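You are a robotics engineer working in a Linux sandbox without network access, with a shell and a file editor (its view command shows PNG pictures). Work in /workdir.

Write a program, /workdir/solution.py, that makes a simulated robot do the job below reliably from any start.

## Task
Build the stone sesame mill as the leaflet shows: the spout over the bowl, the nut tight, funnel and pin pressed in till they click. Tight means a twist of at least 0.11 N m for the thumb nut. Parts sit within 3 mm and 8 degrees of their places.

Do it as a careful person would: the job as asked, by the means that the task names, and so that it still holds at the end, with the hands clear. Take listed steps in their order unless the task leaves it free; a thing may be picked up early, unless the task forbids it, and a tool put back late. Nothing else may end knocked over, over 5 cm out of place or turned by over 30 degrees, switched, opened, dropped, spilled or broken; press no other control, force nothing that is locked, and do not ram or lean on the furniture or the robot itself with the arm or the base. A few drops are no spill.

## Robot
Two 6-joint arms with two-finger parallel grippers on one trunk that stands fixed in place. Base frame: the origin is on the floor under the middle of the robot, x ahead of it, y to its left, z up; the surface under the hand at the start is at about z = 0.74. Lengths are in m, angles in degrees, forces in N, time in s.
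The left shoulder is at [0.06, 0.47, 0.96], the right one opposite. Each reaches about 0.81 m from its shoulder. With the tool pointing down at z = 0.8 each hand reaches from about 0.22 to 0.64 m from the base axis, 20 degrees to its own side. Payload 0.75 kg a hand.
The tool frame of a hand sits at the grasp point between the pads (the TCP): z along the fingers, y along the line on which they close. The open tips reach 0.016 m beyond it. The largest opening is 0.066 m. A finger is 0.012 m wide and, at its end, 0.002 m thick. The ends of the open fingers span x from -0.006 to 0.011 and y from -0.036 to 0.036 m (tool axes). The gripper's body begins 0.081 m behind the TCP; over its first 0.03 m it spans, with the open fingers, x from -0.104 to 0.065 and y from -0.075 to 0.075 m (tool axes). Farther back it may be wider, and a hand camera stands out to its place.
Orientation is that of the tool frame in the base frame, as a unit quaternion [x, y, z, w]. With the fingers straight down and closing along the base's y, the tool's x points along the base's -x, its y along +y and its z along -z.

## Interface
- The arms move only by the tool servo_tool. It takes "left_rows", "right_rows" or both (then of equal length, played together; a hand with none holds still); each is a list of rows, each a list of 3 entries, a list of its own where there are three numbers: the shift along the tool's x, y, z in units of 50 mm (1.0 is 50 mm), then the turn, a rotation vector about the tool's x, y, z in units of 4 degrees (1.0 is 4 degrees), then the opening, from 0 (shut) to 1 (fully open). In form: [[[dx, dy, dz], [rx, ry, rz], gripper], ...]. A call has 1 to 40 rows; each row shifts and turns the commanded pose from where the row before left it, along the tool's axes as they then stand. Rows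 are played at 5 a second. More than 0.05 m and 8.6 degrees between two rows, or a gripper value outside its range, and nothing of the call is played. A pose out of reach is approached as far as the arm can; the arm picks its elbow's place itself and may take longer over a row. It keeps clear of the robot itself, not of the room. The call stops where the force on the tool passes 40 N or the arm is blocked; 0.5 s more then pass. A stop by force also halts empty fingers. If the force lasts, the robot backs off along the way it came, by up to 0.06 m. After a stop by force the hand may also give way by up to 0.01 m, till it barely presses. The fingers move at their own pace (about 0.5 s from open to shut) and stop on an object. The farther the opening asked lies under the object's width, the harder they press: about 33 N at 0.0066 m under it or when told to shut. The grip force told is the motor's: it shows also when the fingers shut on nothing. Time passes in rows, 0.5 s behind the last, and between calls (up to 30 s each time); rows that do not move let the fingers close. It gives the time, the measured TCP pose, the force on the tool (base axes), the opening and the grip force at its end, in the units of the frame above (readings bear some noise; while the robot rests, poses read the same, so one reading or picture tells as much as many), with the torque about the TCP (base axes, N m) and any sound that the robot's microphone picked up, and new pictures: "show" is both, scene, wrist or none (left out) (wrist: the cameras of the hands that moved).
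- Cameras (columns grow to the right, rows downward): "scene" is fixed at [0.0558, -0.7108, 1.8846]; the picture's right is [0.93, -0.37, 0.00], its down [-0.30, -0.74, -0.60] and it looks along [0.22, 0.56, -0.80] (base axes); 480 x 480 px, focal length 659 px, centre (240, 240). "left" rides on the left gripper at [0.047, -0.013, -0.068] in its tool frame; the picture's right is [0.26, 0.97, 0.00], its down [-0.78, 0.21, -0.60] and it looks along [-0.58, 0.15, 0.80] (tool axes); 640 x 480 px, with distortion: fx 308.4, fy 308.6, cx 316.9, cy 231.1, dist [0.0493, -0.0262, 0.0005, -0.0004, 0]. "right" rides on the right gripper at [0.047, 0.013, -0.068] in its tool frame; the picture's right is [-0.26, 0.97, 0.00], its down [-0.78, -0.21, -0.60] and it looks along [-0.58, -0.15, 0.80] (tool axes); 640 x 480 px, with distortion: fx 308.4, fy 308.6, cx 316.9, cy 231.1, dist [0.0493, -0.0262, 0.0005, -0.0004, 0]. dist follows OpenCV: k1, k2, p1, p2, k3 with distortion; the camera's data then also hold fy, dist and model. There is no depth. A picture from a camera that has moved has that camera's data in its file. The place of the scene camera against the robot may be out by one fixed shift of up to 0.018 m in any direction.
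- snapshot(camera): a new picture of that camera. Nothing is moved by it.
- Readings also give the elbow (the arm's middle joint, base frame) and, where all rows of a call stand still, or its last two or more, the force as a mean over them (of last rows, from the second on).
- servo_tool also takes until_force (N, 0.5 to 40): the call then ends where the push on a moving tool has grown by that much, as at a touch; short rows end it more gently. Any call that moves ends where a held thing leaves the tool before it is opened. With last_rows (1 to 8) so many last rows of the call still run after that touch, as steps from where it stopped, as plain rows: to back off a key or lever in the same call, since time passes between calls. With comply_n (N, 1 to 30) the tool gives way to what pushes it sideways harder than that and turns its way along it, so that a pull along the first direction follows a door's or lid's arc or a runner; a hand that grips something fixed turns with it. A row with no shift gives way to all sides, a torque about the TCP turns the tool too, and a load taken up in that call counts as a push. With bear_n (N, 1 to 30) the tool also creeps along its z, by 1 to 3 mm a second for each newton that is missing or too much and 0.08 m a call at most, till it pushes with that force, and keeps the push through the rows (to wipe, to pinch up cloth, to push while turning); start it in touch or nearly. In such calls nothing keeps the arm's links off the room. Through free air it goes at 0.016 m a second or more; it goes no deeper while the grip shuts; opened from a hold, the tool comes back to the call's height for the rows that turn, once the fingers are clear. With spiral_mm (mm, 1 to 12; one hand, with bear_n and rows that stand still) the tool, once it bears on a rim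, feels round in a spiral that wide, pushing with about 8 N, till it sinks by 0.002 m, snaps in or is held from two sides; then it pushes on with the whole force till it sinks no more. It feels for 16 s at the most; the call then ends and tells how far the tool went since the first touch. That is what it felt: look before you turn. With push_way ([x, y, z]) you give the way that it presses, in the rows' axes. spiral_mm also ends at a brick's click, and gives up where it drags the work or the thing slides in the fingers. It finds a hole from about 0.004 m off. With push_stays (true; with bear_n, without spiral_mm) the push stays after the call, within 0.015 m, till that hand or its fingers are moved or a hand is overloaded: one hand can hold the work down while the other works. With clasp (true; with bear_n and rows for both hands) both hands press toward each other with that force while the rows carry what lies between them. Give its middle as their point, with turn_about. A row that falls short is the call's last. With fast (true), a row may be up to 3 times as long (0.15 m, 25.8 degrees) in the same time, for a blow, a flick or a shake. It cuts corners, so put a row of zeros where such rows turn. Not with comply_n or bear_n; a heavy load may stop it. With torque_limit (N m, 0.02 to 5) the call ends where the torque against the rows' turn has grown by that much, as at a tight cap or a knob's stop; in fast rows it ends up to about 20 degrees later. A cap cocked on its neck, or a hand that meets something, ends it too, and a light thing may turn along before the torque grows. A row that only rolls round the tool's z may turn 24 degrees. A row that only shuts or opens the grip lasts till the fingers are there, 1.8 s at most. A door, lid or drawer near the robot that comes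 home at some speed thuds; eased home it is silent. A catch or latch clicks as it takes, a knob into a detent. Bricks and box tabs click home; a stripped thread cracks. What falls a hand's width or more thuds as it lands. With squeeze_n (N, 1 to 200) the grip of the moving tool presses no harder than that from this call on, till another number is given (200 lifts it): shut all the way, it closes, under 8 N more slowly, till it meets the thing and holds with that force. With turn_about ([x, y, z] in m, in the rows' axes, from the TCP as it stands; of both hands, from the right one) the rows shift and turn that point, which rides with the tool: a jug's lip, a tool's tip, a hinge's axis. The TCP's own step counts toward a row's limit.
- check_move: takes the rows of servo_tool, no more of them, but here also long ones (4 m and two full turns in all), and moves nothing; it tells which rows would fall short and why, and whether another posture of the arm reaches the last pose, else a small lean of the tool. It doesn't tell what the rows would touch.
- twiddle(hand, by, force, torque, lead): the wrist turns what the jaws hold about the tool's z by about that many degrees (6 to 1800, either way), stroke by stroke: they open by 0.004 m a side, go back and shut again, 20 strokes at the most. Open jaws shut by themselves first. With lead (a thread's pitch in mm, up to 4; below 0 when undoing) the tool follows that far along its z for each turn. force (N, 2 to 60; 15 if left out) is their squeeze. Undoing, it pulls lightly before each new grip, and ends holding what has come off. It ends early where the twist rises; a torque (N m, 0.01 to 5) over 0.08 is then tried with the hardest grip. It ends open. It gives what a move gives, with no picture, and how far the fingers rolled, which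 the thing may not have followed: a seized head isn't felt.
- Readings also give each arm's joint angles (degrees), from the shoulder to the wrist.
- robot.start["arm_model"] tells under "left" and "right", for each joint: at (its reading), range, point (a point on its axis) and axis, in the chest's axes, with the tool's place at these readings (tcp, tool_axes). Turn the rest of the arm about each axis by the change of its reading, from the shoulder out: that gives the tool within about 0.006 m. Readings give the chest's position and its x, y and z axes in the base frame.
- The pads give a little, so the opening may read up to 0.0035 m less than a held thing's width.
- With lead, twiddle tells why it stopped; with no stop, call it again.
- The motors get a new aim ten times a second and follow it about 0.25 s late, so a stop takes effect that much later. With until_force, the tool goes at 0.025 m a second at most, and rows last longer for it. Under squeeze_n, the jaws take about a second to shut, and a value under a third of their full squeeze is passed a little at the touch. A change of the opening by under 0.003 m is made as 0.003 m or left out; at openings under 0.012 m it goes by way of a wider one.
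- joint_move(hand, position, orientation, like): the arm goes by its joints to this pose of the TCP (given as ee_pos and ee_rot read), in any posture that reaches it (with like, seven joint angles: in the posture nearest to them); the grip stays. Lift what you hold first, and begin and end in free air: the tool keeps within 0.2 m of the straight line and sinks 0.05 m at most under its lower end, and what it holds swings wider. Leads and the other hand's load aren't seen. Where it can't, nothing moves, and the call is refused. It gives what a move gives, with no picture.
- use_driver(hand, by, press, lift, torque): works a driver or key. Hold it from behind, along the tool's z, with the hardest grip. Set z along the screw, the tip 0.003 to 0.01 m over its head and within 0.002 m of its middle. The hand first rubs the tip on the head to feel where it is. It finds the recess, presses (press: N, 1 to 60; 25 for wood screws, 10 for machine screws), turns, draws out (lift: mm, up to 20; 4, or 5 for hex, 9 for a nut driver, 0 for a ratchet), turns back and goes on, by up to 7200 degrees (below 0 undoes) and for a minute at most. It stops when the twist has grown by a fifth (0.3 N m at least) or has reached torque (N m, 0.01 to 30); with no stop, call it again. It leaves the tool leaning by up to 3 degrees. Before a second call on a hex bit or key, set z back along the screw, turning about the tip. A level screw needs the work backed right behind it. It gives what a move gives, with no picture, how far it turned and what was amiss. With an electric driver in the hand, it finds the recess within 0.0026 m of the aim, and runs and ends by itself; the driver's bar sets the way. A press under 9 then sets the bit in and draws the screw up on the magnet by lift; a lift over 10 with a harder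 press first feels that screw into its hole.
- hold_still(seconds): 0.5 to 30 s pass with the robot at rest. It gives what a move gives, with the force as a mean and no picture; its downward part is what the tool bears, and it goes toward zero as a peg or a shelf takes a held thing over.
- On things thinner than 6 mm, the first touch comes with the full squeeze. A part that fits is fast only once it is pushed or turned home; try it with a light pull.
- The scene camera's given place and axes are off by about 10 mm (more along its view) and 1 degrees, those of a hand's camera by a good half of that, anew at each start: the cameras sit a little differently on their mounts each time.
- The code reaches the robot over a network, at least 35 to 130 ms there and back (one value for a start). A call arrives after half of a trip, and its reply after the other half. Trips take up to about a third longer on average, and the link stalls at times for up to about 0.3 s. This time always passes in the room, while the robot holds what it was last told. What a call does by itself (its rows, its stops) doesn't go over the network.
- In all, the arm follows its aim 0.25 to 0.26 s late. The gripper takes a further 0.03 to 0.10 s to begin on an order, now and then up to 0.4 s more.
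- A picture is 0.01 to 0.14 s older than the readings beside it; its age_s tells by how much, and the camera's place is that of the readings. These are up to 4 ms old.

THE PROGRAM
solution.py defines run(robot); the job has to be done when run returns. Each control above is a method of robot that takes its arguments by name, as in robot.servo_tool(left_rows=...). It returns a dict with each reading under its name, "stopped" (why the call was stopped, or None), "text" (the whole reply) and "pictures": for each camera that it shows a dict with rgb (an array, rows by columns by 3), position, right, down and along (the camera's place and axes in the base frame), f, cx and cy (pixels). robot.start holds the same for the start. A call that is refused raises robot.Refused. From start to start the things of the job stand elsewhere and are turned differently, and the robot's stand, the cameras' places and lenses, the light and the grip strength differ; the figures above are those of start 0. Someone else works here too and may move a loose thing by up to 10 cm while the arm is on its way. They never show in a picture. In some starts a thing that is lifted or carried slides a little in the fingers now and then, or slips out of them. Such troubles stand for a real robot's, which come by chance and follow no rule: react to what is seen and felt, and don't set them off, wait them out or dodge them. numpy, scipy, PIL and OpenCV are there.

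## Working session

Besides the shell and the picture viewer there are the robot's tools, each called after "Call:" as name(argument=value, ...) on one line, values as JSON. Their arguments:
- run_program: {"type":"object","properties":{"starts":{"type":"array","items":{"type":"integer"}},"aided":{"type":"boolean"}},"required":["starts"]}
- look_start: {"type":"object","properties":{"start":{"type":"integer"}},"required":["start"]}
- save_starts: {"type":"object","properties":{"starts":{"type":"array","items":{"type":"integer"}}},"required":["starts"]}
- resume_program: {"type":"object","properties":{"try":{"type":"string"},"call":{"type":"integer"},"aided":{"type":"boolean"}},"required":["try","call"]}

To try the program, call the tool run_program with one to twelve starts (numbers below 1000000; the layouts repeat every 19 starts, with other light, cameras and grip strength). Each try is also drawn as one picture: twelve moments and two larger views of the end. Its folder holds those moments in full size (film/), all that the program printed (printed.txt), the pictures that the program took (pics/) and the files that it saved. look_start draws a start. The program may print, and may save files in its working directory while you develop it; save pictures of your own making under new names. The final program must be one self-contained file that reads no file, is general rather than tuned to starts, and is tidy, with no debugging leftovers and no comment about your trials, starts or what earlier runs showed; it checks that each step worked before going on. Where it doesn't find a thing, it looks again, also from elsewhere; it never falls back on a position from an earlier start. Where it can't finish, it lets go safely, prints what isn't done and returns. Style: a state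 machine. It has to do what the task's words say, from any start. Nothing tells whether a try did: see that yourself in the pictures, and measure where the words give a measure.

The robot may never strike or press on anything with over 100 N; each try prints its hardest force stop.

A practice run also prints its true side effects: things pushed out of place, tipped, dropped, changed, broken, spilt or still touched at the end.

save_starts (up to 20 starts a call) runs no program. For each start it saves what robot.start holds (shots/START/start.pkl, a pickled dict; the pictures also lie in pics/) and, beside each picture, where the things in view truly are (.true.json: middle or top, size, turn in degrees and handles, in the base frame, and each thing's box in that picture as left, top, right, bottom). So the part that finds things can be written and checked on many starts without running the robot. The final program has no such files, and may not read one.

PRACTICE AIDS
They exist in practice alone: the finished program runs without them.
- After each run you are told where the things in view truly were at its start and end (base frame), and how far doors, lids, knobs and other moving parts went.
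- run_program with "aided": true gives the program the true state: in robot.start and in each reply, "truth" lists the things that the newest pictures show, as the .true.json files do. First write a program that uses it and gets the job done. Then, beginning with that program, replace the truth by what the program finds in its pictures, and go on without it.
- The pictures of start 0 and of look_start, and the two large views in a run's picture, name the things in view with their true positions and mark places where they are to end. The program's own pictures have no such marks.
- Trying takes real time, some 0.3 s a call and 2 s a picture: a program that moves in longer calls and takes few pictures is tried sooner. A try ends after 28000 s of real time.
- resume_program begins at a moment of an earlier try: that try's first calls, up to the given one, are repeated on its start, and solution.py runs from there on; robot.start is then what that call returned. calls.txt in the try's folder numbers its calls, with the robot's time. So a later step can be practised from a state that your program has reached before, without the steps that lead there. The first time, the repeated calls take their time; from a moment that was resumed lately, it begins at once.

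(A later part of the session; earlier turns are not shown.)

```bash
cd /workdir; cat src/40_shape.py src/42_parts.py src/45_fit.py
```

```text
# ---------------------------------------------------------------- shapes

def ring(radius, height, x=0.0, count=24):
    angles = np.linspace(0, 2 * np.pi, count + 1)
    return np.c_[x + radius * np.cos(angles), radius * np.sin(angles), np.full(count + 1, height)]


def rectangle(x0, x1, half_width, height):
    return np.array([[x0, -half_width, height], [x1, -half_width, height], [x1, half_width, height],
                     [x0, half_width, height], [x0, -half_width, height]], float)


def pieces(starts, ends, spacing):
    """Middles, directions and line numbers of the short pieces that lines divide into."""
    counts = np.maximum(np.round(np.linalg.norm(ends - starts, axis=1) / spacing), 1).astype(int)
    line = np.repeat(np.arange(len(counts)), counts)
    share = (np.arange(len(line)) - np.repeat(np.cumsum(counts) - counts, counts) + 0.5) / counts[line]
    return starts[line] + share[:, None] * (ends - starts)[line], unit(ends - starts)[line], line


class Shape:
    """A solid of revolution about z, from its outline (radius, height) in mm, run through anticlockwise.

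    `wires` are further sharp edges, each a polyline with the direction it can be seen from. `blocks` are
    further solids, each an upright prism: x, y, half length, half width, added radius, top. `notch` is the
    half angle about the x axis in which the outermost rim is missing.
    """

    CELL, HALO = 0.25 * MM, 0.04

    def __init__(self, outline, wires=(), blocks=(), notch=0.0):
        self.outline = np.array(outline or [(0, 0), (0, 1), (0, 2)], float) * MM
        self.radius, self.height = self.outline.max(0)
        self.notch, self.blocks = notch, np.array(blocks, float).reshape(-1, 6) * MM
        self.extent = max([self.radius] + [np.hypot(abs(x) + a, abs(y) + b) + r for x, y, a, b, r, _ in self.blocks])
        along = np.roll(self.outline, -1, 0) - self.outline
        self.normals = unit(np.c_[along[:, 1], -along[:, 0]])
        lines = [(a * MM, b * MM, facing) for wire, facing in wires
                 for a, b in zip(np.array(wire, float), np.array(wire, float)[1:])]
        self.wires = np.array(lines, float).reshape(-1, 3, 3)
        self.wire_length = np.linalg.norm(self.wires[:, 1] - self.wires[:, 0], axis=1).sum()
        inside = np.zeros(np.int32(np.array([self.height, self.radius]) / self.CELL) + 4, np.uint8)
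        cv2.fillPoly(inside, [np.int32(np.round(self.outline / self.CELL + [0, 1]))], 1)
        self.core = ndimage.distance_transform_edt(inside) > 2.5
        halo = round(self.HALO / self.CELL)
        self.distances = np.float32(ndimage.distance_transform_edt(1 - np.pad(inside, ((halo, halo), (0, halo)))) * self.CELL)

    def gap(self, points):
        """Distances from points in the solid's frame to the solid, up to the halo's width."""
        x, y, z = points.T
        rows = np.clip((z + self.HALO) / self.CELL + 1.5, 0, self.distances.shape[0] - 1).astype(int)
        gap = self.distances[rows, np.minimum(np.hypot(x, y) / self.CELL + 0.5, self.distances.shape[1] - 1).astype(int)]
        for bx, by, length, width, radius, top in self.blocks:
            beside = np.hypot(np.maximum(np.abs(x - bx) - length, 0), np.maximum(np.abs(y - by) - width, 0)) - radius
            gap = np.minimum(gap, np.hypot(np.maximum(beside, 0), np.maximum(np.maximum(z - top, -z), 0)))
        return gap

    def hides(self, points, eye):
        """Which points the solid hides from the eye; both are in the solid's frame."""
        direction = unit(eye - points)
        size = np.hypot(self.radius, self.height / 2)
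        middle = ((np.array([0, 0, self.height / 2]) - points) * direction).sum(1)
        first = np.clip(middle - size, 0.001, None)
        last = np.clip(middle + size, first, np.linalg.norm(eye - points, axis=1))
        steps = first[:, None] + (last - first)[:, None] * np.linspace(0, 1, 48) ** 1.6
        probes = points[:, None] + steps[..., None] * direction[:, None]
        rows = np.clip(probes[..., 2] / self.CELL + 1.5, 0, self.core.shape[0] - 1).astype(int)
        columns = np.clip(np.hypot(probes[..., 0], probes[..., 1]) / self.CELL + 0.5, 0, self.core.shape[1] - 1)
        return self.core[rows, columns.astype(int)].any(1)

    def edges(self, eye, spacing):
        """Points and directions along the contours and sharp edges seen from the eye, and which are wires."""
        (r, z), (nr, nz) = self.outline.T, self.normals.T
        reach, toward = np.hypot(eye[0], eye[1]), np.arctan2(eye[1], eye[0])
        counts = np.where(r > 0, np.maximum(2 * np.pi * r / spacing, 12), 0).astype(int)
        corner = np.repeat(np.arange(len(r)), counts)
        angle = 2 * np.pi * (np.arange(len(corner)) - np.repeat(np.cumsum(counts) - counts, counts)) / counts[corner]
        front = [nr[k] * (reach * np.cos(angle - toward) - r[corner]) + nz[k] * (eye[2] - z[corner]) > 0
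                 for k in (corner - 1, corner)]
        bend = nr[corner - 1] * nz[corner] - nz[corner - 1] * nr[corner]
        keep = ((front[0] != front[1]) & (bend > 0)) | (front[0] & front[1] & (bend > 0.85))
        keep &= (np.cos(angle) <= np.cos(np.radians(self.notch))) | (r[corner] < 0.7 * self.radius)
        corner, angle = corner[keep], angle[keep]
        circles = np.c_[r[corner] * np.cos(angle), r[corner] * np.sin(angle), z[corner]]
        tangents = np.c_[-np.sin(angle), np.cos(angle), np.zeros(len(angle))]
        walls = np.flatnonzero(nr > 0.2)
        grazing = (r - nz * (eye[2] - z) / np.maximum(nr, 0.2))[walls] / reach
        walls, offset = np.tile(walls[np.abs(grazing) < 1], 2), np.arccos(grazing[np.abs(grazing) < 1])
        angle = toward + np.r_[offset, -offset]
        starts, ends = (np.c_[r[k] * np.cos(angle), r[k] * np.sin(angle), z[k]] for k in (walls, (walls + 1) % len(r)))
        long = np.linalg.norm(ends - starts, axis=1) > 0.6 * spacing
        sides, side_tangents, _ = pieces(starts[long], ends[long], spacing)
        wires = self.wires[((eye - self.wires[:, 0]) * self.wires[:, 2]).sum(1) > 0]
        wire_points, wire_tangents, _ = pieces(wires[:, 0], wires[:, 1], spacing)
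        points = np.vstack([circles, sides, wire_points])
        seen = ~self.hides(points, eye)
        wired = np.arange(len(points)) >= len(circles) + len(sides)
        return points[seen], np.vstack([tangents, side_tangents, wire_tangents])[seen], wired[seen]

    @cached_property
    def points(self):
        """Points spread over the surface."""
        corners, spacing = np.c_[self.outline, np.zeros(len(self.outline))], 2 * MM + self.radius / 15
        circles = np.vstack([corners, pieces(corners, np.roll(corners, -1, 0), spacing)[0]])
        return np.vstack([ring(r, z, count=int(2 * np.pi * r / spacing) + 1) for r, z, _ in circles]
                         + [rectangle(x - a, x + a, b, z) for x, _, a, b, _, top in self.blocks for z in (0.7 * top, top)])


# ---------------------------------------------------------------- the mill's parts

def square(side, height):
    return rectangle(-side / 2, side / 2, side / 2, height)


def board(length, width, posts=()):
    """A board with round posts on it, each given by x, y, radius and top."""
    return Shape([], [(rectangle(-length / 2, length / 2, width / 2, 7.5), UP)]
                 + [(ring(radius, top, x) + [0, y, 0], UP) for x, y, radius, top in posts],
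                 [(0, 0, length / 2, width / 2, 0, 8)] + [(x, y, 0, 0, radius, top) for x, y, radius, top in posts])


FITTINGS_BOARD = board(250, 270, [(-62, 32, 12, 18), (-62, 32, 6.2, 18), (12, 32, 12, 18), (12, 32, 6.2, 18),
                                  (82, 32, 4.5, 22)])
STONE_BOARD = board(260, 270)
BASE = Shape([(0, 22), (37, 22), (33, 64.5), (31.5, 66), (6, 66), (6, 152), (4, 154), (4, 171), (3, 172), (0, 172)],
             [(rectangle(-79.5, 149.5, 74.5, 21), UP), (ring(26, 24, 110), UP)]
             + [([(x, y, 66), (x, y, 104)], (x, y, 0)) for x in (-7, 7) for y in (-7, 7)],
             [(35, 0, 115, 75, 0, 22), (0, 0, 7, 7, 0, 104)])
BOWL = Shape([(0, 0), (21.7, 0), (29, 33.6), (28.8, 34), (26, 34), (19.5, 3), (0, 3)])
PAN = Shape([(0, 0), (62, 0), (70, 16.5), (69.8, 17), (66.5, 17), (58, 4), (19.8, 4), (19.8, 14), (0, 14)],
            [(square(14.4, 14), UP), (rectangle(72, 98, 13, 12.2)[:2], UP), (rectangle(72, 98, 13, 12.2)[2:4], UP)],
            [(82, 0, 16, 13, 0, 13)], notch=12)
BED = Shape([(0, 0), (49.7, 0), (49.7, 23), (48.7, 24), (15.1, 24), (15.1, 35.4), (14.5, 36), (0, 36)],
            [(square(14.8, 36), UP)])
RUNNER = Shape([(6.4, 0), (50, 0), (50, 26.4), (48.3, 28.1), (20, 28.1), (20, 41.4), (19.4, 42), (6.4, 42)],
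               [(ring(6.2, 28.1, x, 12), UP) for x in (-36, 36)])
# The runner's two holes look alike. The dark flecks on its top tell them apart: x is toward the hole for the pin.
FLECKS = np.array([(x, y, 28.1) for x, y in [
    (20, -24), (10, 34), (28, -12), (-12, -26), (29, 22), (29, 13), (1, 30), (8, 24), (2, 38), (-4, -30), (18, 15),
    (-32, 18), (22, 26), (-26, -24), (-11, -38), (36, 13), (-22, 8), (-8, 22), (-14, 30), (-26, -7)]]) * MM
COLLAR = Shape([(6.5, 0), (12.6, 0), (13, 0.4), (13, 11.6), (12.6, 12), (6.5, 12)])
NUT = Shape([(4.3, 0), (9, 0), (9, 4.2), (14, 4.2), (15, 5.2), (15, 14.8), (13.8, 16), (4.3, 16)])
FUNNEL = Shape([(0, 0), (4.4, 0), (5.65, 2.5), (5.65, 11.8), (8.7, 11.8), (8.7, 13.4), (16.55, 31.4), (16.7, 43.7), (0, 43.7)],
               [(ring(15.6, 43.7), UP)])
PIN = Shape([(0, 0), (4.6, 0), (5.8, 1.5), (5.8, 12), (9, 12), (9, 16), (5, 16), (5, 53), (3, 56), (0, 56)])
GRIP = Shape([(0, 0), (9.7, 0), (11.2, 21), (11, 41.8), (7.8, 46), (0, 46)])


@dataclass(frozen=True, eq=False)
class Kind:
    """What is known of a thing beforehand.

    `tone` is the mean and spread of its log red/green, green/blue and brightness against the table's;
    its axis rests at one of `tilts` on flat ground and about one of `props` where it leans on something;
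    `period` is the turn that leaves it looking alike.
    """
    name: str
    shape: Shape
    tone: tuple
    tilts: tuple = (0,)
    props: tuple = ()
    period: int = 0


TABLE_TOP = 0.74
TABLE_TONE = ((0.0, 0.0, -0.05), (0.03, 0.03, 0.25))
WOOD_TONE = ((0.18, 0.14, -0.42), (0.04, 0.04, 0.2))
STONE_TONE = ((0.03, 0.03, -0.2), (0.025, 0.025, 0.3))

base = Kind("base", BASE, ((0.01, -0.04, -0.68), (0.03, 0.03, 0.25)), period=360)
fittings_board = Kind("fittings board", FITTINGS_BOARD, WOOD_TONE, period=360)
stone_board = Kind("millstone board", STONE_BOARD, WOOD_TONE, period=180)
bowl = Kind("bowl", BOWL, ((-0.02, 0.02, -0.05), (0.03, 0.03, 0.4)), (0,), (16,))
pan = Kind("catch pan", PAN, ((0.43, 0.23, -0.65), (0.11, 0.11, 0.4)), (0,), (5,), 360)
bed = Kind("furrowed stone", BED, STONE_TONE, (0,), (7,), 90)
runner = Kind("runner stone", RUNNER, STONE_TONE, (0,), (7,), 360)
collar = Kind("brass collar", COLLAR, ((0.27, 0.9, -0.75), (0.1, 0.3, 0.5)), (0, 90), (25, 48))
nut = Kind("thumb nut", NUT, ((0.0, -0.03, -0.8), (0.035, 0.035, 0.35)), (0, 180), (22, 45, 90))
funnel = Kind("funnel", FUNNEL, ((0.57, 0.58, -0.85), (0.22, 0.2, 0.65)), (71, 0, 180), (55, 71))
pin = Kind("handle pin", PIN, ((0.06, 0.04, -0.3), (0.05, 0.05, 0.5)), (96, 0), (80, 96))
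grip = Kind("wooden grip", GRIP, ((0.38, 0.41, -0.4), (0.055, 0.08, 0.35)), (0, 90), (80,))

FIXED = (base, fittings_board, stone_board)
LOOSE = (pan, runner, bed, bowl, funnel, grip, collar, nut, pin)


# ---------------------------------------------------------------- fitting a shape to pictures

OPPONENTS = np.array([[0.12, 0.21, 0.06], [0.6, -0.6, 0.0], [0.25, 0.25, -0.5]]).T


@dataclass
class Fit:
    pose: Pose
    support: float
    count: int


def freedom(shift, lift, tilt, spin, axis=UP):
    """Columns of likely shifts (mm) and turns (degrees): across and along an axis, and about it."""
    frame = swing(UP, axis)
    return block_diag(frame * np.array([shift, shift, lift]) * MM, frame * np.radians([tilt, tilt, spin]))


def nudged(pose, pivot, change):
    return pose.turned(turn(np.degrees(change[3:])), pivot).moved(change[:3])


def edge_strips(shape, pose, view, camera, reach, others=(), only_wires=False):
    """For each visible piece of edge: the contrast across it at offsets of up to `reach` pixels,
    and how far it moves, in pixels, as the shape shifts and turns about its middle."""
    middle = pose.place([0, 0, shape.height / 2])
    scale = np.linalg.norm(camera.p - middle) / view.K[0, 0]
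    points, tangents, wired = shape.edges(pose.local(camera.p), max(6 * scale, shape.radius / 20, shape.wire_length / 100))
    points, tangents = pose.place(points), tangents @ pose.R.T
    local = camera.local(points)
    pixels = view.pixels(local)
    along = (view.pixels(camera.local(points + 0.2 * scale * tangents)) - pixels) / 0.2
    keep = view.shows(pixels) & (local[:, 2] > 0.02) & (np.linalg.norm(along, axis=1) > 0.3) & (wired | (not only_wires))
    for other, place in others:
        keep[keep] = ~other.hides(place.local(points[keep]), place.local(camera.p))
    if not keep.any():
        return np.zeros((0, 2 * reach + 1)), np.zeros((0, 6))
    points, local, pixels, along = points[keep], local[keep], pixels[keep], unit(along[keep])
    across = np.c_[-along[:, 1], along[:, 0]]
    line = pixels[:, None] + np.arange(-reach - 1, reach + 2)[:, None] * across[:, None]
    strip = sample(view.rgb, line[:, :, None] + np.array([-2.4, -1.2, 0, 1.2, 2.4])[:, None] * along[:, None, None])
    strip = strip.mean(2) @ OPPONENTS
    contrast = np.linalg.norm(strip[:, 2:] - strip[:, :-2], axis=2) * view.shows(line[:, 1:-1])
    gain = across * view.K.diagonal()[:2] / local[:, 2:]
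    by_shift = np.c_[gain, -(gain * local[:, :2]).sum(1) / local[:, 2]] @ camera.R.T
    return contrast, np.c_[by_shift, np.cross(points - middle, by_shift)]


def gather_strips(shape, pose, sights, reach, others=(), only_wires=False):
    strips = [edge_strips(shape, pose, view, camera, reach, others, only_wires) for view, camera in sights]
    return np.vstack([np.zeros((0, 2 * reach + 1))] + [s[0] for s in strips]), np.vstack([np.zeros((0, 6))] + [s[1] for s in strips])


def edge_likeness(contrast):
    """Near 1 on the ridge of a clear edge, near 0 on plain or evenly grainy ground."""
    usual = np.median(contrast, axis=1, keepdims=True)
    ridge = contrast / (ndimage.maximum_filter1d(contrast, 5, axis=1) + 1e-6)
    return ridge ** 2 * contrast ** 2 / (contrast ** 2 + (2.5 + 1.5 * usual) ** 2)


def search_step(likeness, slopes, random):
    """The change, in units of the allowed spread, that brings most of the pieces onto edges."""
    reach, rows = likeness.shape[1] // 2, np.arange(len(likeness))
    tries = random.normal(size=(500, slopes.shape[1])) * random.uniform(0.2, 1.3, (500, 1))
    tries[0] = 0
    for blur in (2.0, 1.5, 1.2, 0.9, 0.7, 0.5):
        table = np.pad(ndimage.gaussian_filter1d(likeness, blur, axis=1, mode="constant"), ((0, 0), (1, 1)))
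        table /= np.percentile(table.max(1), 80) + 1e-6
        columns = np.clip(tries @ slopes.T + reach + 1.5, 0, 2 * reach + 2).astype(int)
        merit = table[rows, columns].mean(1) - 0.006 * (tries ** 2).sum(1)
        best = tries[np.argsort(-merit)[:24]]
        jitter = np.linalg.cholesky(np.linalg.inv(slopes.T @ slopes / len(slopes) / (0.5 * blur) ** 2
                                                  + 6 * np.eye(slopes.shape[1])))
        tries = np.vstack([best, np.repeat(best, 8, 0) + random.normal(size=(192, len(jitter))) @ jitter.T])
    return best[0]


def nearest_ridge(contrast, reach):
    """Offset of the strongest edge within `reach` pixels of each piece, and how clear it is."""
    centre, rows = contrast.shape[1] // 2, np.arange(len(contrast))
    offsets = np.arange(-reach, reach + 1)
    peak = centre + offsets[(contrast[:, centre + offsets] * np.exp(-0.5 * (offsets / reach) ** 2)).argmax(1)]
    before, at, after = (contrast[rows, peak + k] for k in (-1, 0, 1))
    offset = peak - centre + np.clip(0.5 * (after - before) / np.maximum(2 * at - before - after, 1e-6), -0.5, 0.5)
    return offset, edge_likeness(contrast)[rows, peak] * (at >= np.maximum(before, after))


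def gleam(pose, sights):
    """How clearly the pin stands out along its length from the ground on both sides; its edges mirror that ground."""
    marks = []
    for view, camera in sights:
        seen = camera.inverse() @ pose
        axis = seen.place(np.r_[2:10:3, 20:54:4][:, None] * UP * MM)
        across = unit(np.cross(seen.axis, axis))[:, None] * np.array([-9, -7.5, -2, 0, 2, 7.5, 9])[:, None] * MM
        pixels = view.pixels(axis[:, None] + across)
        tones = log_tones(sample(view.rgb, pixels))[view.shows(pixels).all(1)] * [6, 6, 1]
        left, right = (tones[:, 2:5].mean(1) - side.mean(1) for side in (tones[:, :2], tones[:, 5:]))
        marks += list(np.sqrt(np.clip((left * right).sum(1), 0, 1)))
    return np.percentile(marks or [0], 35)


def fit_shape(shape, guess, sights, spread, others=(), searches=2):
    """Moves a shape from a guess, by about `spread`, till its edges lie on those in the pictures.

    `sights` pairs each view with its camera's pose in the frame of the guess.
    """
    random = np.random.default_rng(0)
    pose, gone = guess, np.zeros(spread.shape[1])
    for stage in range(searches + (2 if searches == 1 else 3)):
        contrast, slopes = gather_strips(shape, pose, sights, 16 if stage < searches else 6, others)
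        if len(contrast) < 8:
            return Fit(guess, 0.0, 0)
        slopes = slopes @ spread
        if stage < searches:
            some = random.permutation(len(slopes))[:400]
            step = 0.5 ** stage * search_step(edge_likeness(contrast[some]), 0.5 ** stage * slopes[some], random)
        else:
            offset, clear = nearest_ridge(contrast, 2)
            step = np.zeros_like(gone)
            for _ in range(5):
                weight = clear / (1 + ((offset - slopes @ step) / 0.7) ** 2) * min(1.0, 40 / len(clear)) / 0.5 ** 2
                normal = slopes.T @ (weight[:, None] * slopes) + np.eye(len(gone))
                step = np.linalg.solve(normal, slopes.T @ (weight * offset) - gone)
        gone = gone + step
        pose = nudged(pose, pose.place([0, 0, shape.height / 2]), spread @ step)
    support = np.mean(clear * np.exp(-0.5 * ((offset - slopes @ step) / 0.8) ** 2))
    return Fit(pose, support + (0.25 * gleam(pose, sights) if shape is PIN else 0), len(clear))


def best_spin(shape, pose, sights, period, others=()):
    """Turns a shape about its axis to where its wires lie best on edges."""
    def merit(angle):
        contrast, _ = gather_strips(shape, pose @ upright([0, 0, 0], angle), sights, 6, others, only_wires=True)
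        return np.minimum(contrast[:, 5:8].max(1), 25).sum() / (len(contrast) + 5)

    return pose @ upright([0, 0, 0], max(np.arange(0, period, 4.0), key=merit))


def in_room(views):
    return [(view, view.camera) for view in views]
```

```bash
cd /workdir; cat src/50_find.py src/55_scene.py src/70_work.py
```

```text
# ---------------------------------------------------------------- finding things on the table

AREA_CORNER, AREA_SIZE, CELL = np.array([0.17, -0.72]), np.array([0.64, 1.44]), 2 * MM


def area_spots(cell, height):
    axes = (AREA_CORNER[k] + cell * np.arange(round(AREA_SIZE[k] / cell)) for k in (0, 1))
    return np.stack(np.meshgrid(*axes, height, indexing="ij"), -1)[:, :, 0]


def cells_of(points):
    cells = np.round((np.asarray(points)[..., :2] - AREA_CORNER) / CELL)
    return tuple(np.moveaxis(np.clip(cells, 0, np.round(AREA_SIZE / CELL) - 1).astype(int), -1, 0))


def on_slab(kind, pose, points, margin=0.0):
    """Which points lie over the rectangle of a board or of the base."""
    corners, local = kind.shape.wires[:4, 0, :2], pose.local(points)[..., :2]
    return ((local > corners.min(0) - margin) & (local < corners.max(0) + margin)).all(-1)


def log_tones(rgb):
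    red, green, blue = np.moveaxis(np.log(np.asarray(rgb, np.float32) + 4), -1, 0)
    return np.stack([red - green, green - blue, (red + green + blue) / 3], -1)


def table_tones(view):
    """Tones at a grid of spots on the table's plane that the view shows."""
    local = view.camera.local(area_spots(8 * MM, TABLE_TOP)[10:64, 15:150].reshape(-1, 3))
    pixels = view.pixels(local)
    return log_tones(sample(view.rgb, pixels[None])[0][view.shows(pixels) & (local[:, 2] > 0.05)])


def colour_cast(views):
    """A camera's tone of the grey table, which is the brightest and least brown large surface."""
    tones = np.vstack([table_tones(view) for view in views])
    plain = tones @ [-3, -3, 1]
    return np.median(tones[plain > np.percentile(plain, 65)], 0)


def white_of(view):
    tones, cast = table_tones(view), view.arm.cast
    grey = tones[np.abs(tones[:, :2] - cast[:2]).max(1) < 0.05, 2]
    return np.r_[cast[:2], np.percentile(grey, 60) if len(grey) > 60 else cast[2]].astype(np.float32)


def tone_density(tones, tone):
    mean, spread = np.float32(tone)
    return (1 + (((tones - mean) / spread) ** 2).sum(-1) / 5) ** -4 / spread.prod()


class Mosaic:
    """Several views laid on one level plane: their tones, and the edges on which they agree."""

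    def __init__(self, views, level, cell):
        self.cell, self.spots = cell, area_spots(cell, level).astype(np.float32)
        size = self.spots.shape[:2]
        total, self.tones = np.zeros(size, np.float32), np.zeros((*size, 3), np.float32)
        self.edges = np.zeros((2, *size), np.float32)
        for view in views:
            camera = view.camera
            local = (self.spots - np.float32(camera.p)) @ np.float32(camera.R)
            pixels = view.pixels(local)
            shown = cv2.erode(np.uint8(view.shows(pixels) & (local[..., 2] > 0.05)), np.ones((5, 5), np.uint8))
            weight = shown * np.float32((camera.p[2] - level) ** 2 / np.einsum("ijk,ijk->ij", local, local)) ** 2
            tones = log_tones(sample(cv2.GaussianBlur(view.rgb, (0, 0), 400 * cell), pixels)) - white_of(view)
            dx, dy = (cv2.Sobel(tones, -1, *order, scale=0.25) for order in ((0, 1), (1, 0)))
            xx, yy, xy = (np.einsum("ijk,ijk->ij", a, b) for a, b in ((dx, dx), (dy, dy), (dx, dy)))
            self.edges += weight * np.array([xx - yy, 2 * xy]) / (xx + yy + 0.1 ** 2)
            self.tones += weight[..., None] * tones
            total += weight
        self.seen = total > 0.05
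        self.edges /= total + 0.05
        self.tones /= total[..., None] + 1e-6

    def chance(self, tone, boards):
        """How likely each cell has this tone rather than that of the ground there or of some coloured part."""
        wood = np.full(self.seen.shape, 0.0 if boards else 0.5, np.float32)
        for kind, pose in boards.items():
            wood += 0.5 * on_slab(kind, pose, self.spots, 5 * MM) + 0.5 * on_slab(kind, pose, self.spots, -5 * MM)
        rivals = [(wood + 0.02, WOOD_TONE), (np.abs(1.02 - wood), TABLE_TONE)]
        rivals += [(0.5, kind.tone) for kind in (pan, collar, funnel, grip)]
        own = tone_density(self.tones, tone)
        rest = sum(share * tone_density(self.tones, other) for share, other in rivals if other is not tone)
        return np.float32(own / (own + rest + 2) * self.seen)

    def match(self, chance, points, tangents):
        """For every cell: how well a thing with this outline from above fits the edges there, has the tone
        there and stands out by it from the ground round about."""
        half = int(np.abs(points[:, :2]).max() / self.cell) + 6
        cells = np.round(points[:, :2] / self.cell).astype(np.int32) + half
        doubled = 2 * np.arctan2(tangents[:, 0], -tangents[:, 1])
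        agreement = 0
        for edges, part in zip(self.edges, (np.cos(doubled), np.sin(doubled))):
            kernel = np.zeros((2 * half + 1,) * 2, np.float32)
            np.add.at(kernel, tuple(cells.T), part / (len(cells) + 20))
            agreement = agreement + cv2.filter2D(edges, -1, kernel, borderType=cv2.BORDER_CONSTANT)
        inside = cv2.fillConvexPoly(np.zeros_like(kernel), cv2.convexHull(cells[:, ::-1].copy()), 1)
        around = cv2.dilate(inside, np.ones((9, 9))) - cv2.dilate(inside, np.ones((3, 3)))
        tone, beside = (cv2.filter2D(chance, -1, area / area.sum(), borderType=cv2.BORDER_CONSTANT) for area in (inside, around))
        return np.maximum(agreement + 0.05 + 0.7 * np.maximum(tone - 3 * beside, 0), 0) * tone


def resting(kind, rotation, x, y):
    """The pose of a thing that is turned so and rests, on table or board, with its middle over x, y."""
    (r, z), axis = kind.shape.outline.T, rotation[:, 2]
    lowest = (z * axis[2] - r * np.hypot(axis[0], axis[1])).min() if kind in LOOSE else 4 * MM
    foot = np.array([x, y, 0]) - axis * [1, 1, 0] * kind.shape.height / 2
    return Pose(foot + UP * (TABLE_TOP + 4 * MM - lowest), rotation)


def attitudes(kind, tilts):
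    if kind in FIXED:
        return [about_z(yaw) for yaw in range(0, kind.period, 4)]
    return [about_z(heading) @ about_y(tilt) for tilt in tilts
            for heading in range(0, 360, 360 if tilt % 180 == 0 else 60 if tilt < 50 else 20)]


def middle_of(kind, pose):
    return pose.place([0, 0, kind.shape.height / 2])


def showing(views, point, most):
    """The views that show a point from nearest."""
    local = [(view, view.camera.local(point)) for view in views]
    near = [(np.linalg.norm(p), n) for n, (view, p) in enumerate(local) if p[2] > 0.03 and view.shows(view.pixels(p))]
    return [views[n] for distance, n in sorted(near)[:most] if distance < 0.5]


def fleck_depth(pose, sights):
    """How much darker than their surroundings the runner's flecks are in the pictures, if it lies so."""
    depths = []
    for view, camera in sights:
        grey, seen = np.log(view.rgb.mean(2, dtype=np.float32) + 4), camera.inverse() @ pose
        core, halo = (sample(grey, view.pixels(seen.place(FLECKS[:, None] + ring(radius, 0, count=8) * MM))).mean(1)
                      for radius in (0.9, 3.5))
        shown = view.shows(view.pixels(seen.place(FLECKS))) & ~RUNNER.hides(FLECKS, pose.local(camera.p))
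        depths += list(np.clip(halo - core, -0.08, 0.08)[shown])
    return np.mean(depths or [0.0])


def oriented(kind, pose, sights, others=()):
    """The pose of a thing that isn't round, turned about its axis the way the pictures show."""
    pose = best_spin(kind.shape, pose, sights, kind.period, others)
    pose = fit_shape(kind.shape, pose, sights, freedom(0.5, 0.5, 0.3, 2), others, 1).pose
    if kind is runner:
        return max((pose, pose @ upright([0, 0, 0], 180)), key=lambda end: fleck_depth(end, sights))
    return pose


def fit_resting(kind, guess, sights, others=(), hover=lambda kind, pose: 0.0):
    """Fits a loose thing about where a guess puts its middle, trying the ways in which it may rest there.
    `hover` tells how far a pose is above the ground."""
    def attempt(pose, flat, sights, searches):
        slack = min(9.0, 0.2 / kind.shape.radius)
        level = flat and abs(pose.axis[2]) > 0.99
        spread = freedom(3, 2.5 if flat else 3.5, 0.5 if level else 1.5 if flat else slack, 2 if kind.period else slack)
        fit = fit_shape(kind.shape, pose, sights, spread, others, searches)
        sunk = np.clip((-hover(kind, fit.pose) - 4 * MM) / 0.015, 0, 0.5)
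        return replace(fit, support=fit.support * ((1.0 if flat else 0.9) - sunk)), flat

    x, y, _ = middle_of(kind, guess)
    starts = [(resting(kind, rotation, x, y), flat) for flat, tilts in ((True, kind.tilts), (False, kind.props))
              for rotation in attitudes(kind, tilts)]
    starts = [(pose.moved(-hover(kind, pose) * UP), flat) for pose, flat in starts]
    rough = sorted((attempt(pose, flat, sights[:2], 1) for pose, flat in starts), key=lambda entry: -entry[0].support)
    starts = [(guess, False), starts[0]] + [(fit.pose, flat) for fit, flat in rough[:3]]
    best, flat = max((attempt(pose, flat, sights, 2) for pose, flat in starts), key=lambda entry: entry[0].support)
    return attempt(oriented(kind, best.pose, sights, others), flat, sights, 1)[0] if kind.period else best


class Finder:
    """Looks for things in a set of views. `boards` holds the poses of the boards as far as they are known."""

    def __init__(self, views, boards):
        self.views, self.boards, self.mosaics = views, boards, {}

    def mosaic(self, level, cell):
        level = round(level / 0.008 - 0.5) * 0.008 + 0.004
        if (level, cell) not in self.mosaics:
            self.mosaics[level, cell] = Mosaic(self.views, level, cell)
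        return self.mosaics[level, cell]

    def guesses(self, kind, allowed):
        """The likeliest poses of a thing with their scores, at places apart from each other."""
        cell = CELL if kind in LOOSE and kind.shape.radius < 0.04 else 2 * CELL
        rotations = attitudes(kind, [tilt for tilt in kind.tilts if tilt < 100])
        best, which, chances = 0, 0, {}
        for number, rotation in enumerate(rotations):
            pose = resting(kind, rotation, 0, 0)
            points, tangents, _ = kind.shape.edges(pose.local([0, 0.001, 1.1]), cell)
            points, tangents = pose.place(points), tangents @ rotation.T
            mosaic = self.mosaic(np.median(points[:, 2]), cell)
            if mosaic not in chances:
                chances[mosaic] = mosaic.chance(kind.tone, {} if kind in FIXED else self.boards)
            score = mosaic.match(chances[mosaic], points, tangents)
            best, which = np.maximum(best, score), np.where(score > best, number, which)
        best = best * allowed[cells_of(mosaic.spots)]
        peaks = np.argwhere((best == ndimage.maximum_filter(best, int(0.04 / cell))) & (best > max(0.02, 0.5 * best.max())))
        peaks = sorted(map(tuple, peaks), key=lambda peak: -best[peak])[:3]
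        return [(resting(kind, rotations[which[peak]], *mosaic.spots[peak][:2]), best[peak]) for peak in peaks]

    def settle(self, kind, guess):
        if kind in LOOSE:
            return fit_resting(kind, guess, in_room(showing(self.views, middle_of(kind, guess), 4)))
        fits = [fit_shape(kind.shape, guess @ upright([0, 0, 0], yaw), in_room(self.views), freedom(4, 2, 0.2, 2))
                for yaw in ([0] if kind is base else range(0, kind.period, 90))]
        return max(fits, key=lambda fit: fit.support)

    def find(self, kind, allowed):
        """The fit of a thing whose middle lies in the allowed cells of the area, or None."""
        fits = [(self.settle(kind, guess), score) for guess, score in self.guesses(kind, allowed)]
        self.log[:] = [(middle_of(kind, f.pose).round(3).tolist(), round(float(s), 3), round(float(f.support), 2), round(float(f.support * s ** 0.5), 3)) for f, s in fits]  # DEV
        fits = [(fit.support * score ** 0.5, fit) for fit, score in fits]
        merit, fit = max(fits, key=lambda entry: entry[0], default=(0.0, None))
        return fit if merit > 0.05 else None

    log = []  # DEV


# ---------------------------------------------------------------- what stands where

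LEAFLET_SLOPE, LEAFLET_WIDTH = 1.73, 0.43
# The robot itself: how far the trunk extends ahead and aside, and the columns under the shoulders.
TRUNK, COLUMN_RADIUS, REACH = (0.17, 0.3), 0.09, 0.73


def disc(radius):
    return cv2.getStructuringElement(cv2.MORPH_ELLIPSE, (2 * round(radius / CELL) + 1,) * 2)


class Scene:
    """The poses of the things, the extent of the table and the height of whatever else stands about."""

    def __init__(self):
        self.poses = {}
        self.spots = area_spots(CELL, TABLE_TOP)
        self.table = np.ones(self.spots.shape[:2], bool)
        self.clutter = np.zeros(self.spots.shape[:2], np.float32)

    @property
    def boards(self):
        return {kind: self.poses[kind] for kind in (fittings_board, stone_board) if kind in self.poses}

    def supposing(self, kind, pose):
        """A copy of the scene with one thing put elsewhere, or left out."""
        other = copy.copy(self)
        other.poses = {k: p for k, p in {**self.poses, kind: pose}.items() if p is not None}
        return other

    def ground(self, points):
        """The height of the table or the board under each point."""
        tops = [np.where(on_slab(kind, pose, points), pose.p[2] + 8 * MM, 0.0) for kind, pose in self.boards.items()]
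        return np.max(tops + [np.full(points.shape[:-1], self.level)], 0)

    @property
    def level(self):
        return np.median([self.poses[kind].p[2] for kind in FIXED if kind in self.poses] or [TABLE_TOP])

    def hover(self, kind, pose):
        """How far a part's lowest point is above the ground."""
        points = pose.place(kind.shape.points)
        return (points[:, 2] - self.ground(points)).min()

    def distances(self, point):
        return np.linalg.norm(self.spots[..., :2] - point[:2], axis=-1)

    def map_table(self, mosaic):
        """The table is the hull of the largest stretch of plain grey."""
        plain = (mosaic.chance(TABLE_TONE, {}) > 0.5) & (np.hypot(*mosaic.edges) < 0.3)
        labels, _ = ndimage.label(cv2.morphologyEx(np.uint8(plain), cv2.MORPH_OPEN, disc(4 * MM)))
        sizes = np.bincount(labels.ravel())[1:]
        cells = np.argwhere(np.isin(labels, 1 + np.flatnonzero(sizes > 0.15 * sizes.max())))
        hull = cv2.fillConvexPoly(np.zeros(plain.shape, np.uint8), cv2.convexHull(np.int32(cells[:, ::-1])), 1)
        self.table = cv2.dilate(hull, disc(6 * MM)) > 0

    def map_clutter(self, marks):
        """Raises a slope under each leaflet that the surface marks show, and a wall beside the table."""
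        beside = (cv2.dilate(np.uint8(self.table), disc(15 * MM)) == 0) & (self.spots[..., 0] > 0.3)
        self.clutter = np.where(beside, 0.81, 0.0)
        marks = marks[(marks[:, 2] > 0.8) & (marks[:, 2] < 1.05) & (marks[:, 0] > 0.5) & (marks[:, 0] < 1.0)]
        marks = marks[np.linalg.norm((marks - self.poses[base].p)[:, :2], axis=1) > 0.06]
        while len(marks) >= 12:
            frames = about_z(np.arange(-40.0, 41.0))
            feet = frames[:, :2, 0] @ marks[:, :2].T - (marks[:, 2] - TABLE_TOP) / LEAFLET_SLOPE
            votes = np.array([(np.abs(row[:, None] - row) < 4 * MM).sum(1) for row in feet])
            best, mark = np.unravel_index(votes.argmax(), votes.shape)
            if votes.max() < 12:
                break
            across = (marks @ frames[best])[:, 1]
            on_sheet = across[np.abs(feet[best] - feet[best, mark]) < 4 * MM]
            first, last = np.percentile(on_sheet[np.abs(on_sheet - np.median(on_sheet)) < 0.3], [2, 98])
            low, high = min(last - LEAFLET_WIDTH, first) - 0.02, max(first + LEAFLET_WIDTH, last) + 0.02
            depth, side, _ = np.moveaxis(self.spots @ frames[best], -1, 0)
            slope = TABLE_TOP + np.minimum(LEAFLET_SLOPE * (depth - feet[best, mark] + 3 * MM), 0.3)
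            self.clutter = np.maximum(self.clutter, slope * (side > low) * (side < high))
            marks = marks[(across < first - 0.08) | (across > last + 0.08)]

    def gaps(self, points):
        """Distances from points to the nearest obstacle, up to some centimetres."""
        gaps = np.minimum(points[:, 2] - self.level, 0.5 * (points[:, 2] - self.clutter[cells_of(points)]))
        gaps = np.minimum(gaps, np.maximum(points[:, 0] - TRUNK[0], np.abs(points[:, 1]) - TRUNK[1]))
        for shoulder in SHOULDER.values():
            gaps = np.minimum(gaps, np.hypot(*(points - shoulder)[:, :2].T) - COLUMN_RADIUS)
        for kind, pose in self.poses.items():
            size = np.hypot(kind.shape.extent, kind.shape.height / 2) + 0.025
            top = max(pose.p[2], pose.place([0, 0, kind.shape.height])[2]) + 0.05
            near = np.flatnonzero(points[:, 2] < top)
            near = near[(np.abs(points[near, :2] - middle_of(kind, pose)[:2]) < size).all(1)]
            gaps[near] = np.minimum(gaps[near], kind.shape.gap(pose.local(points[near])))
        return gaps

    def clearance(self, poses, cloud):
        """For each of a stack of poses, the room left round a cloud of points (x, y, z, margin) that rides on it."""
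        points = poses.place(cloud[:, :3])
        return (self.gaps(points.reshape(-1, 3)).reshape(points.shape[:2]) - cloud[:, 3]).min(1)

    def room_for(self, kind):
        """The cells in which the middle of a thing may lie, given where the others are."""
        in_reach = np.min([self.distances(shoulder) for shoulder in SHOULDER.values()], 0) < REACH
        allowed = self.table & in_reach & (self.clutter < TABLE_TOP + 0.015)
        for other, pose in self.poses.items():
            if other is not kind and other in FIXED and (kind in FIXED or other is base):
                allowed &= ~on_slab(other, pose, self.spots, 0.05 if kind in FIXED else 0.0)
            elif other is not kind and other in LOOSE and kind in LOOSE:
                allowed &= self.distances(middle_of(other, pose)) > other.shape.radius + 0.5 * kind.shape.radius
        return allowed

    def free_spots(self, kind):
        """Places on flat ground with room for a part, the roomiest and handiest first."""
        ground = self.ground(self.spots)
        taken = self.supposing(kind, None).gaps(np.dstack([self.spots[..., :2], ground + 6 * MM]).reshape(-1, 3)) < 2 * MM
        room = ndimage.distance_transform_edt(np.pad(self.table & ~taken.reshape(ground.shape), 1))[1:-1, 1:-1] * CELL
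        step = ndimage.distance_transform_edt(ndimage.morphological_gradient(ground, 3) < 4 * MM) * CELL
        size = max(kind.shape.radius, kind.shape.height / 2)
        foot = size if kind.tilts[0] else kind.shape.outline[1, 0]
        merit = np.minimum(room - size, 0.06) - 0.1 * self.distances(self.poses[base].p) - (step < foot + 5 * MM)
        spots = []
        while len(spots) < 5 and merit.max() > -0.025:
            spots.append(self.spots[np.unravel_index(merit.argmax(), merit.shape)])
            merit[self.distances(spots[-1]) < 0.08] = -1
        return spots


# ---------------------------------------------------------------- moving about and looking

# Survey poses of the left hand: x, y, heading, lean and sideways tilt. The right hand's are their mirror images.
SURVEY = [(0.34, 0.19, -15, -20, 5), (0.37, 0.12, 65, -15, 20), (0.49, 0.07, 45, -25, 20), (0.51, 0.25, -80, -15, 0),
          (0.47, 0.52, -90, -20, -15), (0.32, 0.5, -85, -25, -10), (0.4, 0.55, -20, -25, 15), (0.36, 0.45, -10, -25, -20),
          (0.31, 0.44, 20, -15, 25)]
SURVEY_POSTURES = [inverse("left", Pose(np.array([x, y, 1.0]), leaning(heading, lean) @ turn([tilt, 0, 0])))
                   for x, y, heading, lean, tilt in SURVEY]
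# An idle hand waits here, out of the way and facing the middle of the table.
PARKED = inverse("left", Pose(np.array([0.27, 0.4, 1.04]), leaning(-58, 28)))


def convincing(kind, fit, expected=False):
    """Small shapes find chance edges more easily than large ones, unless there is only one place to try."""
    return fit.support > (0.22 if expected or kind.shape.radius > 0.025 else 0.34)


class Worker:
    """Moves the arms through free air and keeps the scene up to date from their cameras."""

    def __init__(self, robot):
        self.arms = [Arm(robot, side) for side in ("left", "right")]
        self.scene = Scene()
        self.planner = Planner(self.arms, self.scene)
        self.close_ups = []

    def partner(self, arm):
        return self.arms[1 - self.arms.index(arm)]

    def nearest(self, point):
        return min(self.arms, key=lambda arm: np.linalg.norm(SHOULDER[arm.side] - point))

    def go(self, arm, posture, kind=None, held=None):
        """Moves an arm to a posture, with a part of this kind in its fingers if one is given."""
        cloud = hand_cloud(max(arm.opening, arm.width))
        if kind:
            cloud = np.vstack([cloud, np.pad(held.place(kind.shape.points), ((0, 0), (0, 1)))])
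        if arm.adrift:
            arm.anchor()
        arm.follow(self.planner.route(arm, posture, cloud, self.scene.supposing(kind, None), 0.6 if kind else 1.0), rest=2)
        arm.learn()

    def park(self, arm):
        if np.abs(arm.goal - PARKED * MIRROR[arm.side]).max() > 1:
            arm.opening = FULL_OPENING
            self.go(arm, PARKED * MIRROR[arm.side])

    def travel(self, arm, posture, kind=None, held=None):
        self.park(self.partner(arm))
        self.go(arm, posture, kind, held)

    def look(self, arm, target, distance, wishes):
        views, arm.opening = [], FULL_OPENING
        for tool in self.planner.vantages(arm, target, distance, wishes):
            with suppress(Stopped):
                self.travel(arm, arm.joints_for(tool))
                views.append(arm.snapshot())
        return views

    def look_at(self, arm, kind, pose, lean):
        size = max(kind.shape.radius, 0.4 * kind.shape.height * (kind in LOOSE))
        return self.look(arm, middle_of(kind, pose), 0.11 + 1.2 * size, [(-35, lean), (35, lean)])

    def overview(self):
        views = []
        for arm, postures in zip(self.arms, (SURVEY_POSTURES, SURVEY_POSTURES[::-1])):
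            arm.opening = FULL_OPENING
            for posture in postures:
                self.travel(arm, posture * MIRROR[arm.side])
                views.append(arm.snapshot())
        return views

    def others(self, kind, pose):
        """The things that may hide part of one at this pose."""
        return [(other.shape, place) for other, place in self.scene.poses.items()
                if other is not kind and other.shape.radius and np.linalg.norm((place.p - pose.p)[:2]) < 0.15]

    def refit(self, kind, views, spread, searches=1):
        pose = self.scene.poses[kind]
        fit = fit_shape(kind.shape, pose, in_room(views), spread, self.others(kind, pose), searches)
        plog('   refit', kind.name, 'sup %.2f n %d' % (fit.support, fit.count), 'moved', ((fit.pose.p - pose.p) * 1e3).round(1), turn_of(fit.pose.R @ pose.R.T).round(1))  # DEV
        KEEP.append((kind, fit.pose, views))  # DEV
        return fit

    def inspect(self, kind, guess, arm=None):
        """Takes a close look at a loose thing; its pose, or None if it isn't there."""
        self.close_ups = self.look_at(arm or self.nearest(guess.p), kind, guess, 5)
        if not self.close_ups:
            return None
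        fit = fit_resting(kind, guess, in_room(self.close_ups), self.others(kind, guess), self.scene.hover)
        plog('   inspect', kind.name, self.close_ups[0].arm.side, 'sup %.2f' % fit.support, 'moved', ((middle_of(kind, fit.pose) - middle_of(kind, guess)) * 1e3).round(1), 'tilt %.0f' % angle_between(fit.pose.axis, UP), 'yaw %.1f' % bearing(fit.pose.R[:, 0]), 'flecks %.3f' % fleck_depth(fit.pose, in_room(self.close_ups)) if kind is runner else '', 'hover %.1f' % (1e3 * self.scene.hover(kind, fit.pose)), middle_of(kind, fit.pose).round(4), TRUTH.get(TN[kind], {}).get('centre'), TRUTH.get(TN[kind], {}).get('yaw'))  # DEV
        KEEP.append((kind, fit.pose, self.close_ups))  # DEV
        return squared(kind, fit.pose) if convincing(kind, fit) else None

    def seek(self, kind, views, allowed):
        """Looks closely at the likeliest places of a loose thing in the views, till it is found."""
        finder, allowed = Finder(views, self.scene.boards), allowed & self.scene.room_for(kind)
        for _ in range(3):
            fit = finder.find(kind, allowed)
            plog('   seek', kind.name, finder.log)  # DEV
            if fit is None:
                return None
            pose = self.inspect(kind, fit.pose)
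            if pose is not None:
                return pose
            allowed = allowed & (self.scene.distances(middle_of(kind, fit.pose)) > 0.025)
        return None

    def search(self, kind, near=None):
        """Finds a loose thing that isn't where it was: first round about, then on the whole table."""
        pose = None
        if near is not None:
            spot = np.r_[near[:2], TABLE_TOP]
            views = self.look(self.nearest(spot), spot, 0.26, [(-50, 0), (0, -15), (50, 0), (0, 20)])
            pose = self.seek(kind, views, self.scene.distances(spot) < 0.16) if views else None
        return pose or self.seek(kind, self.overview(), self.scene.table)
```

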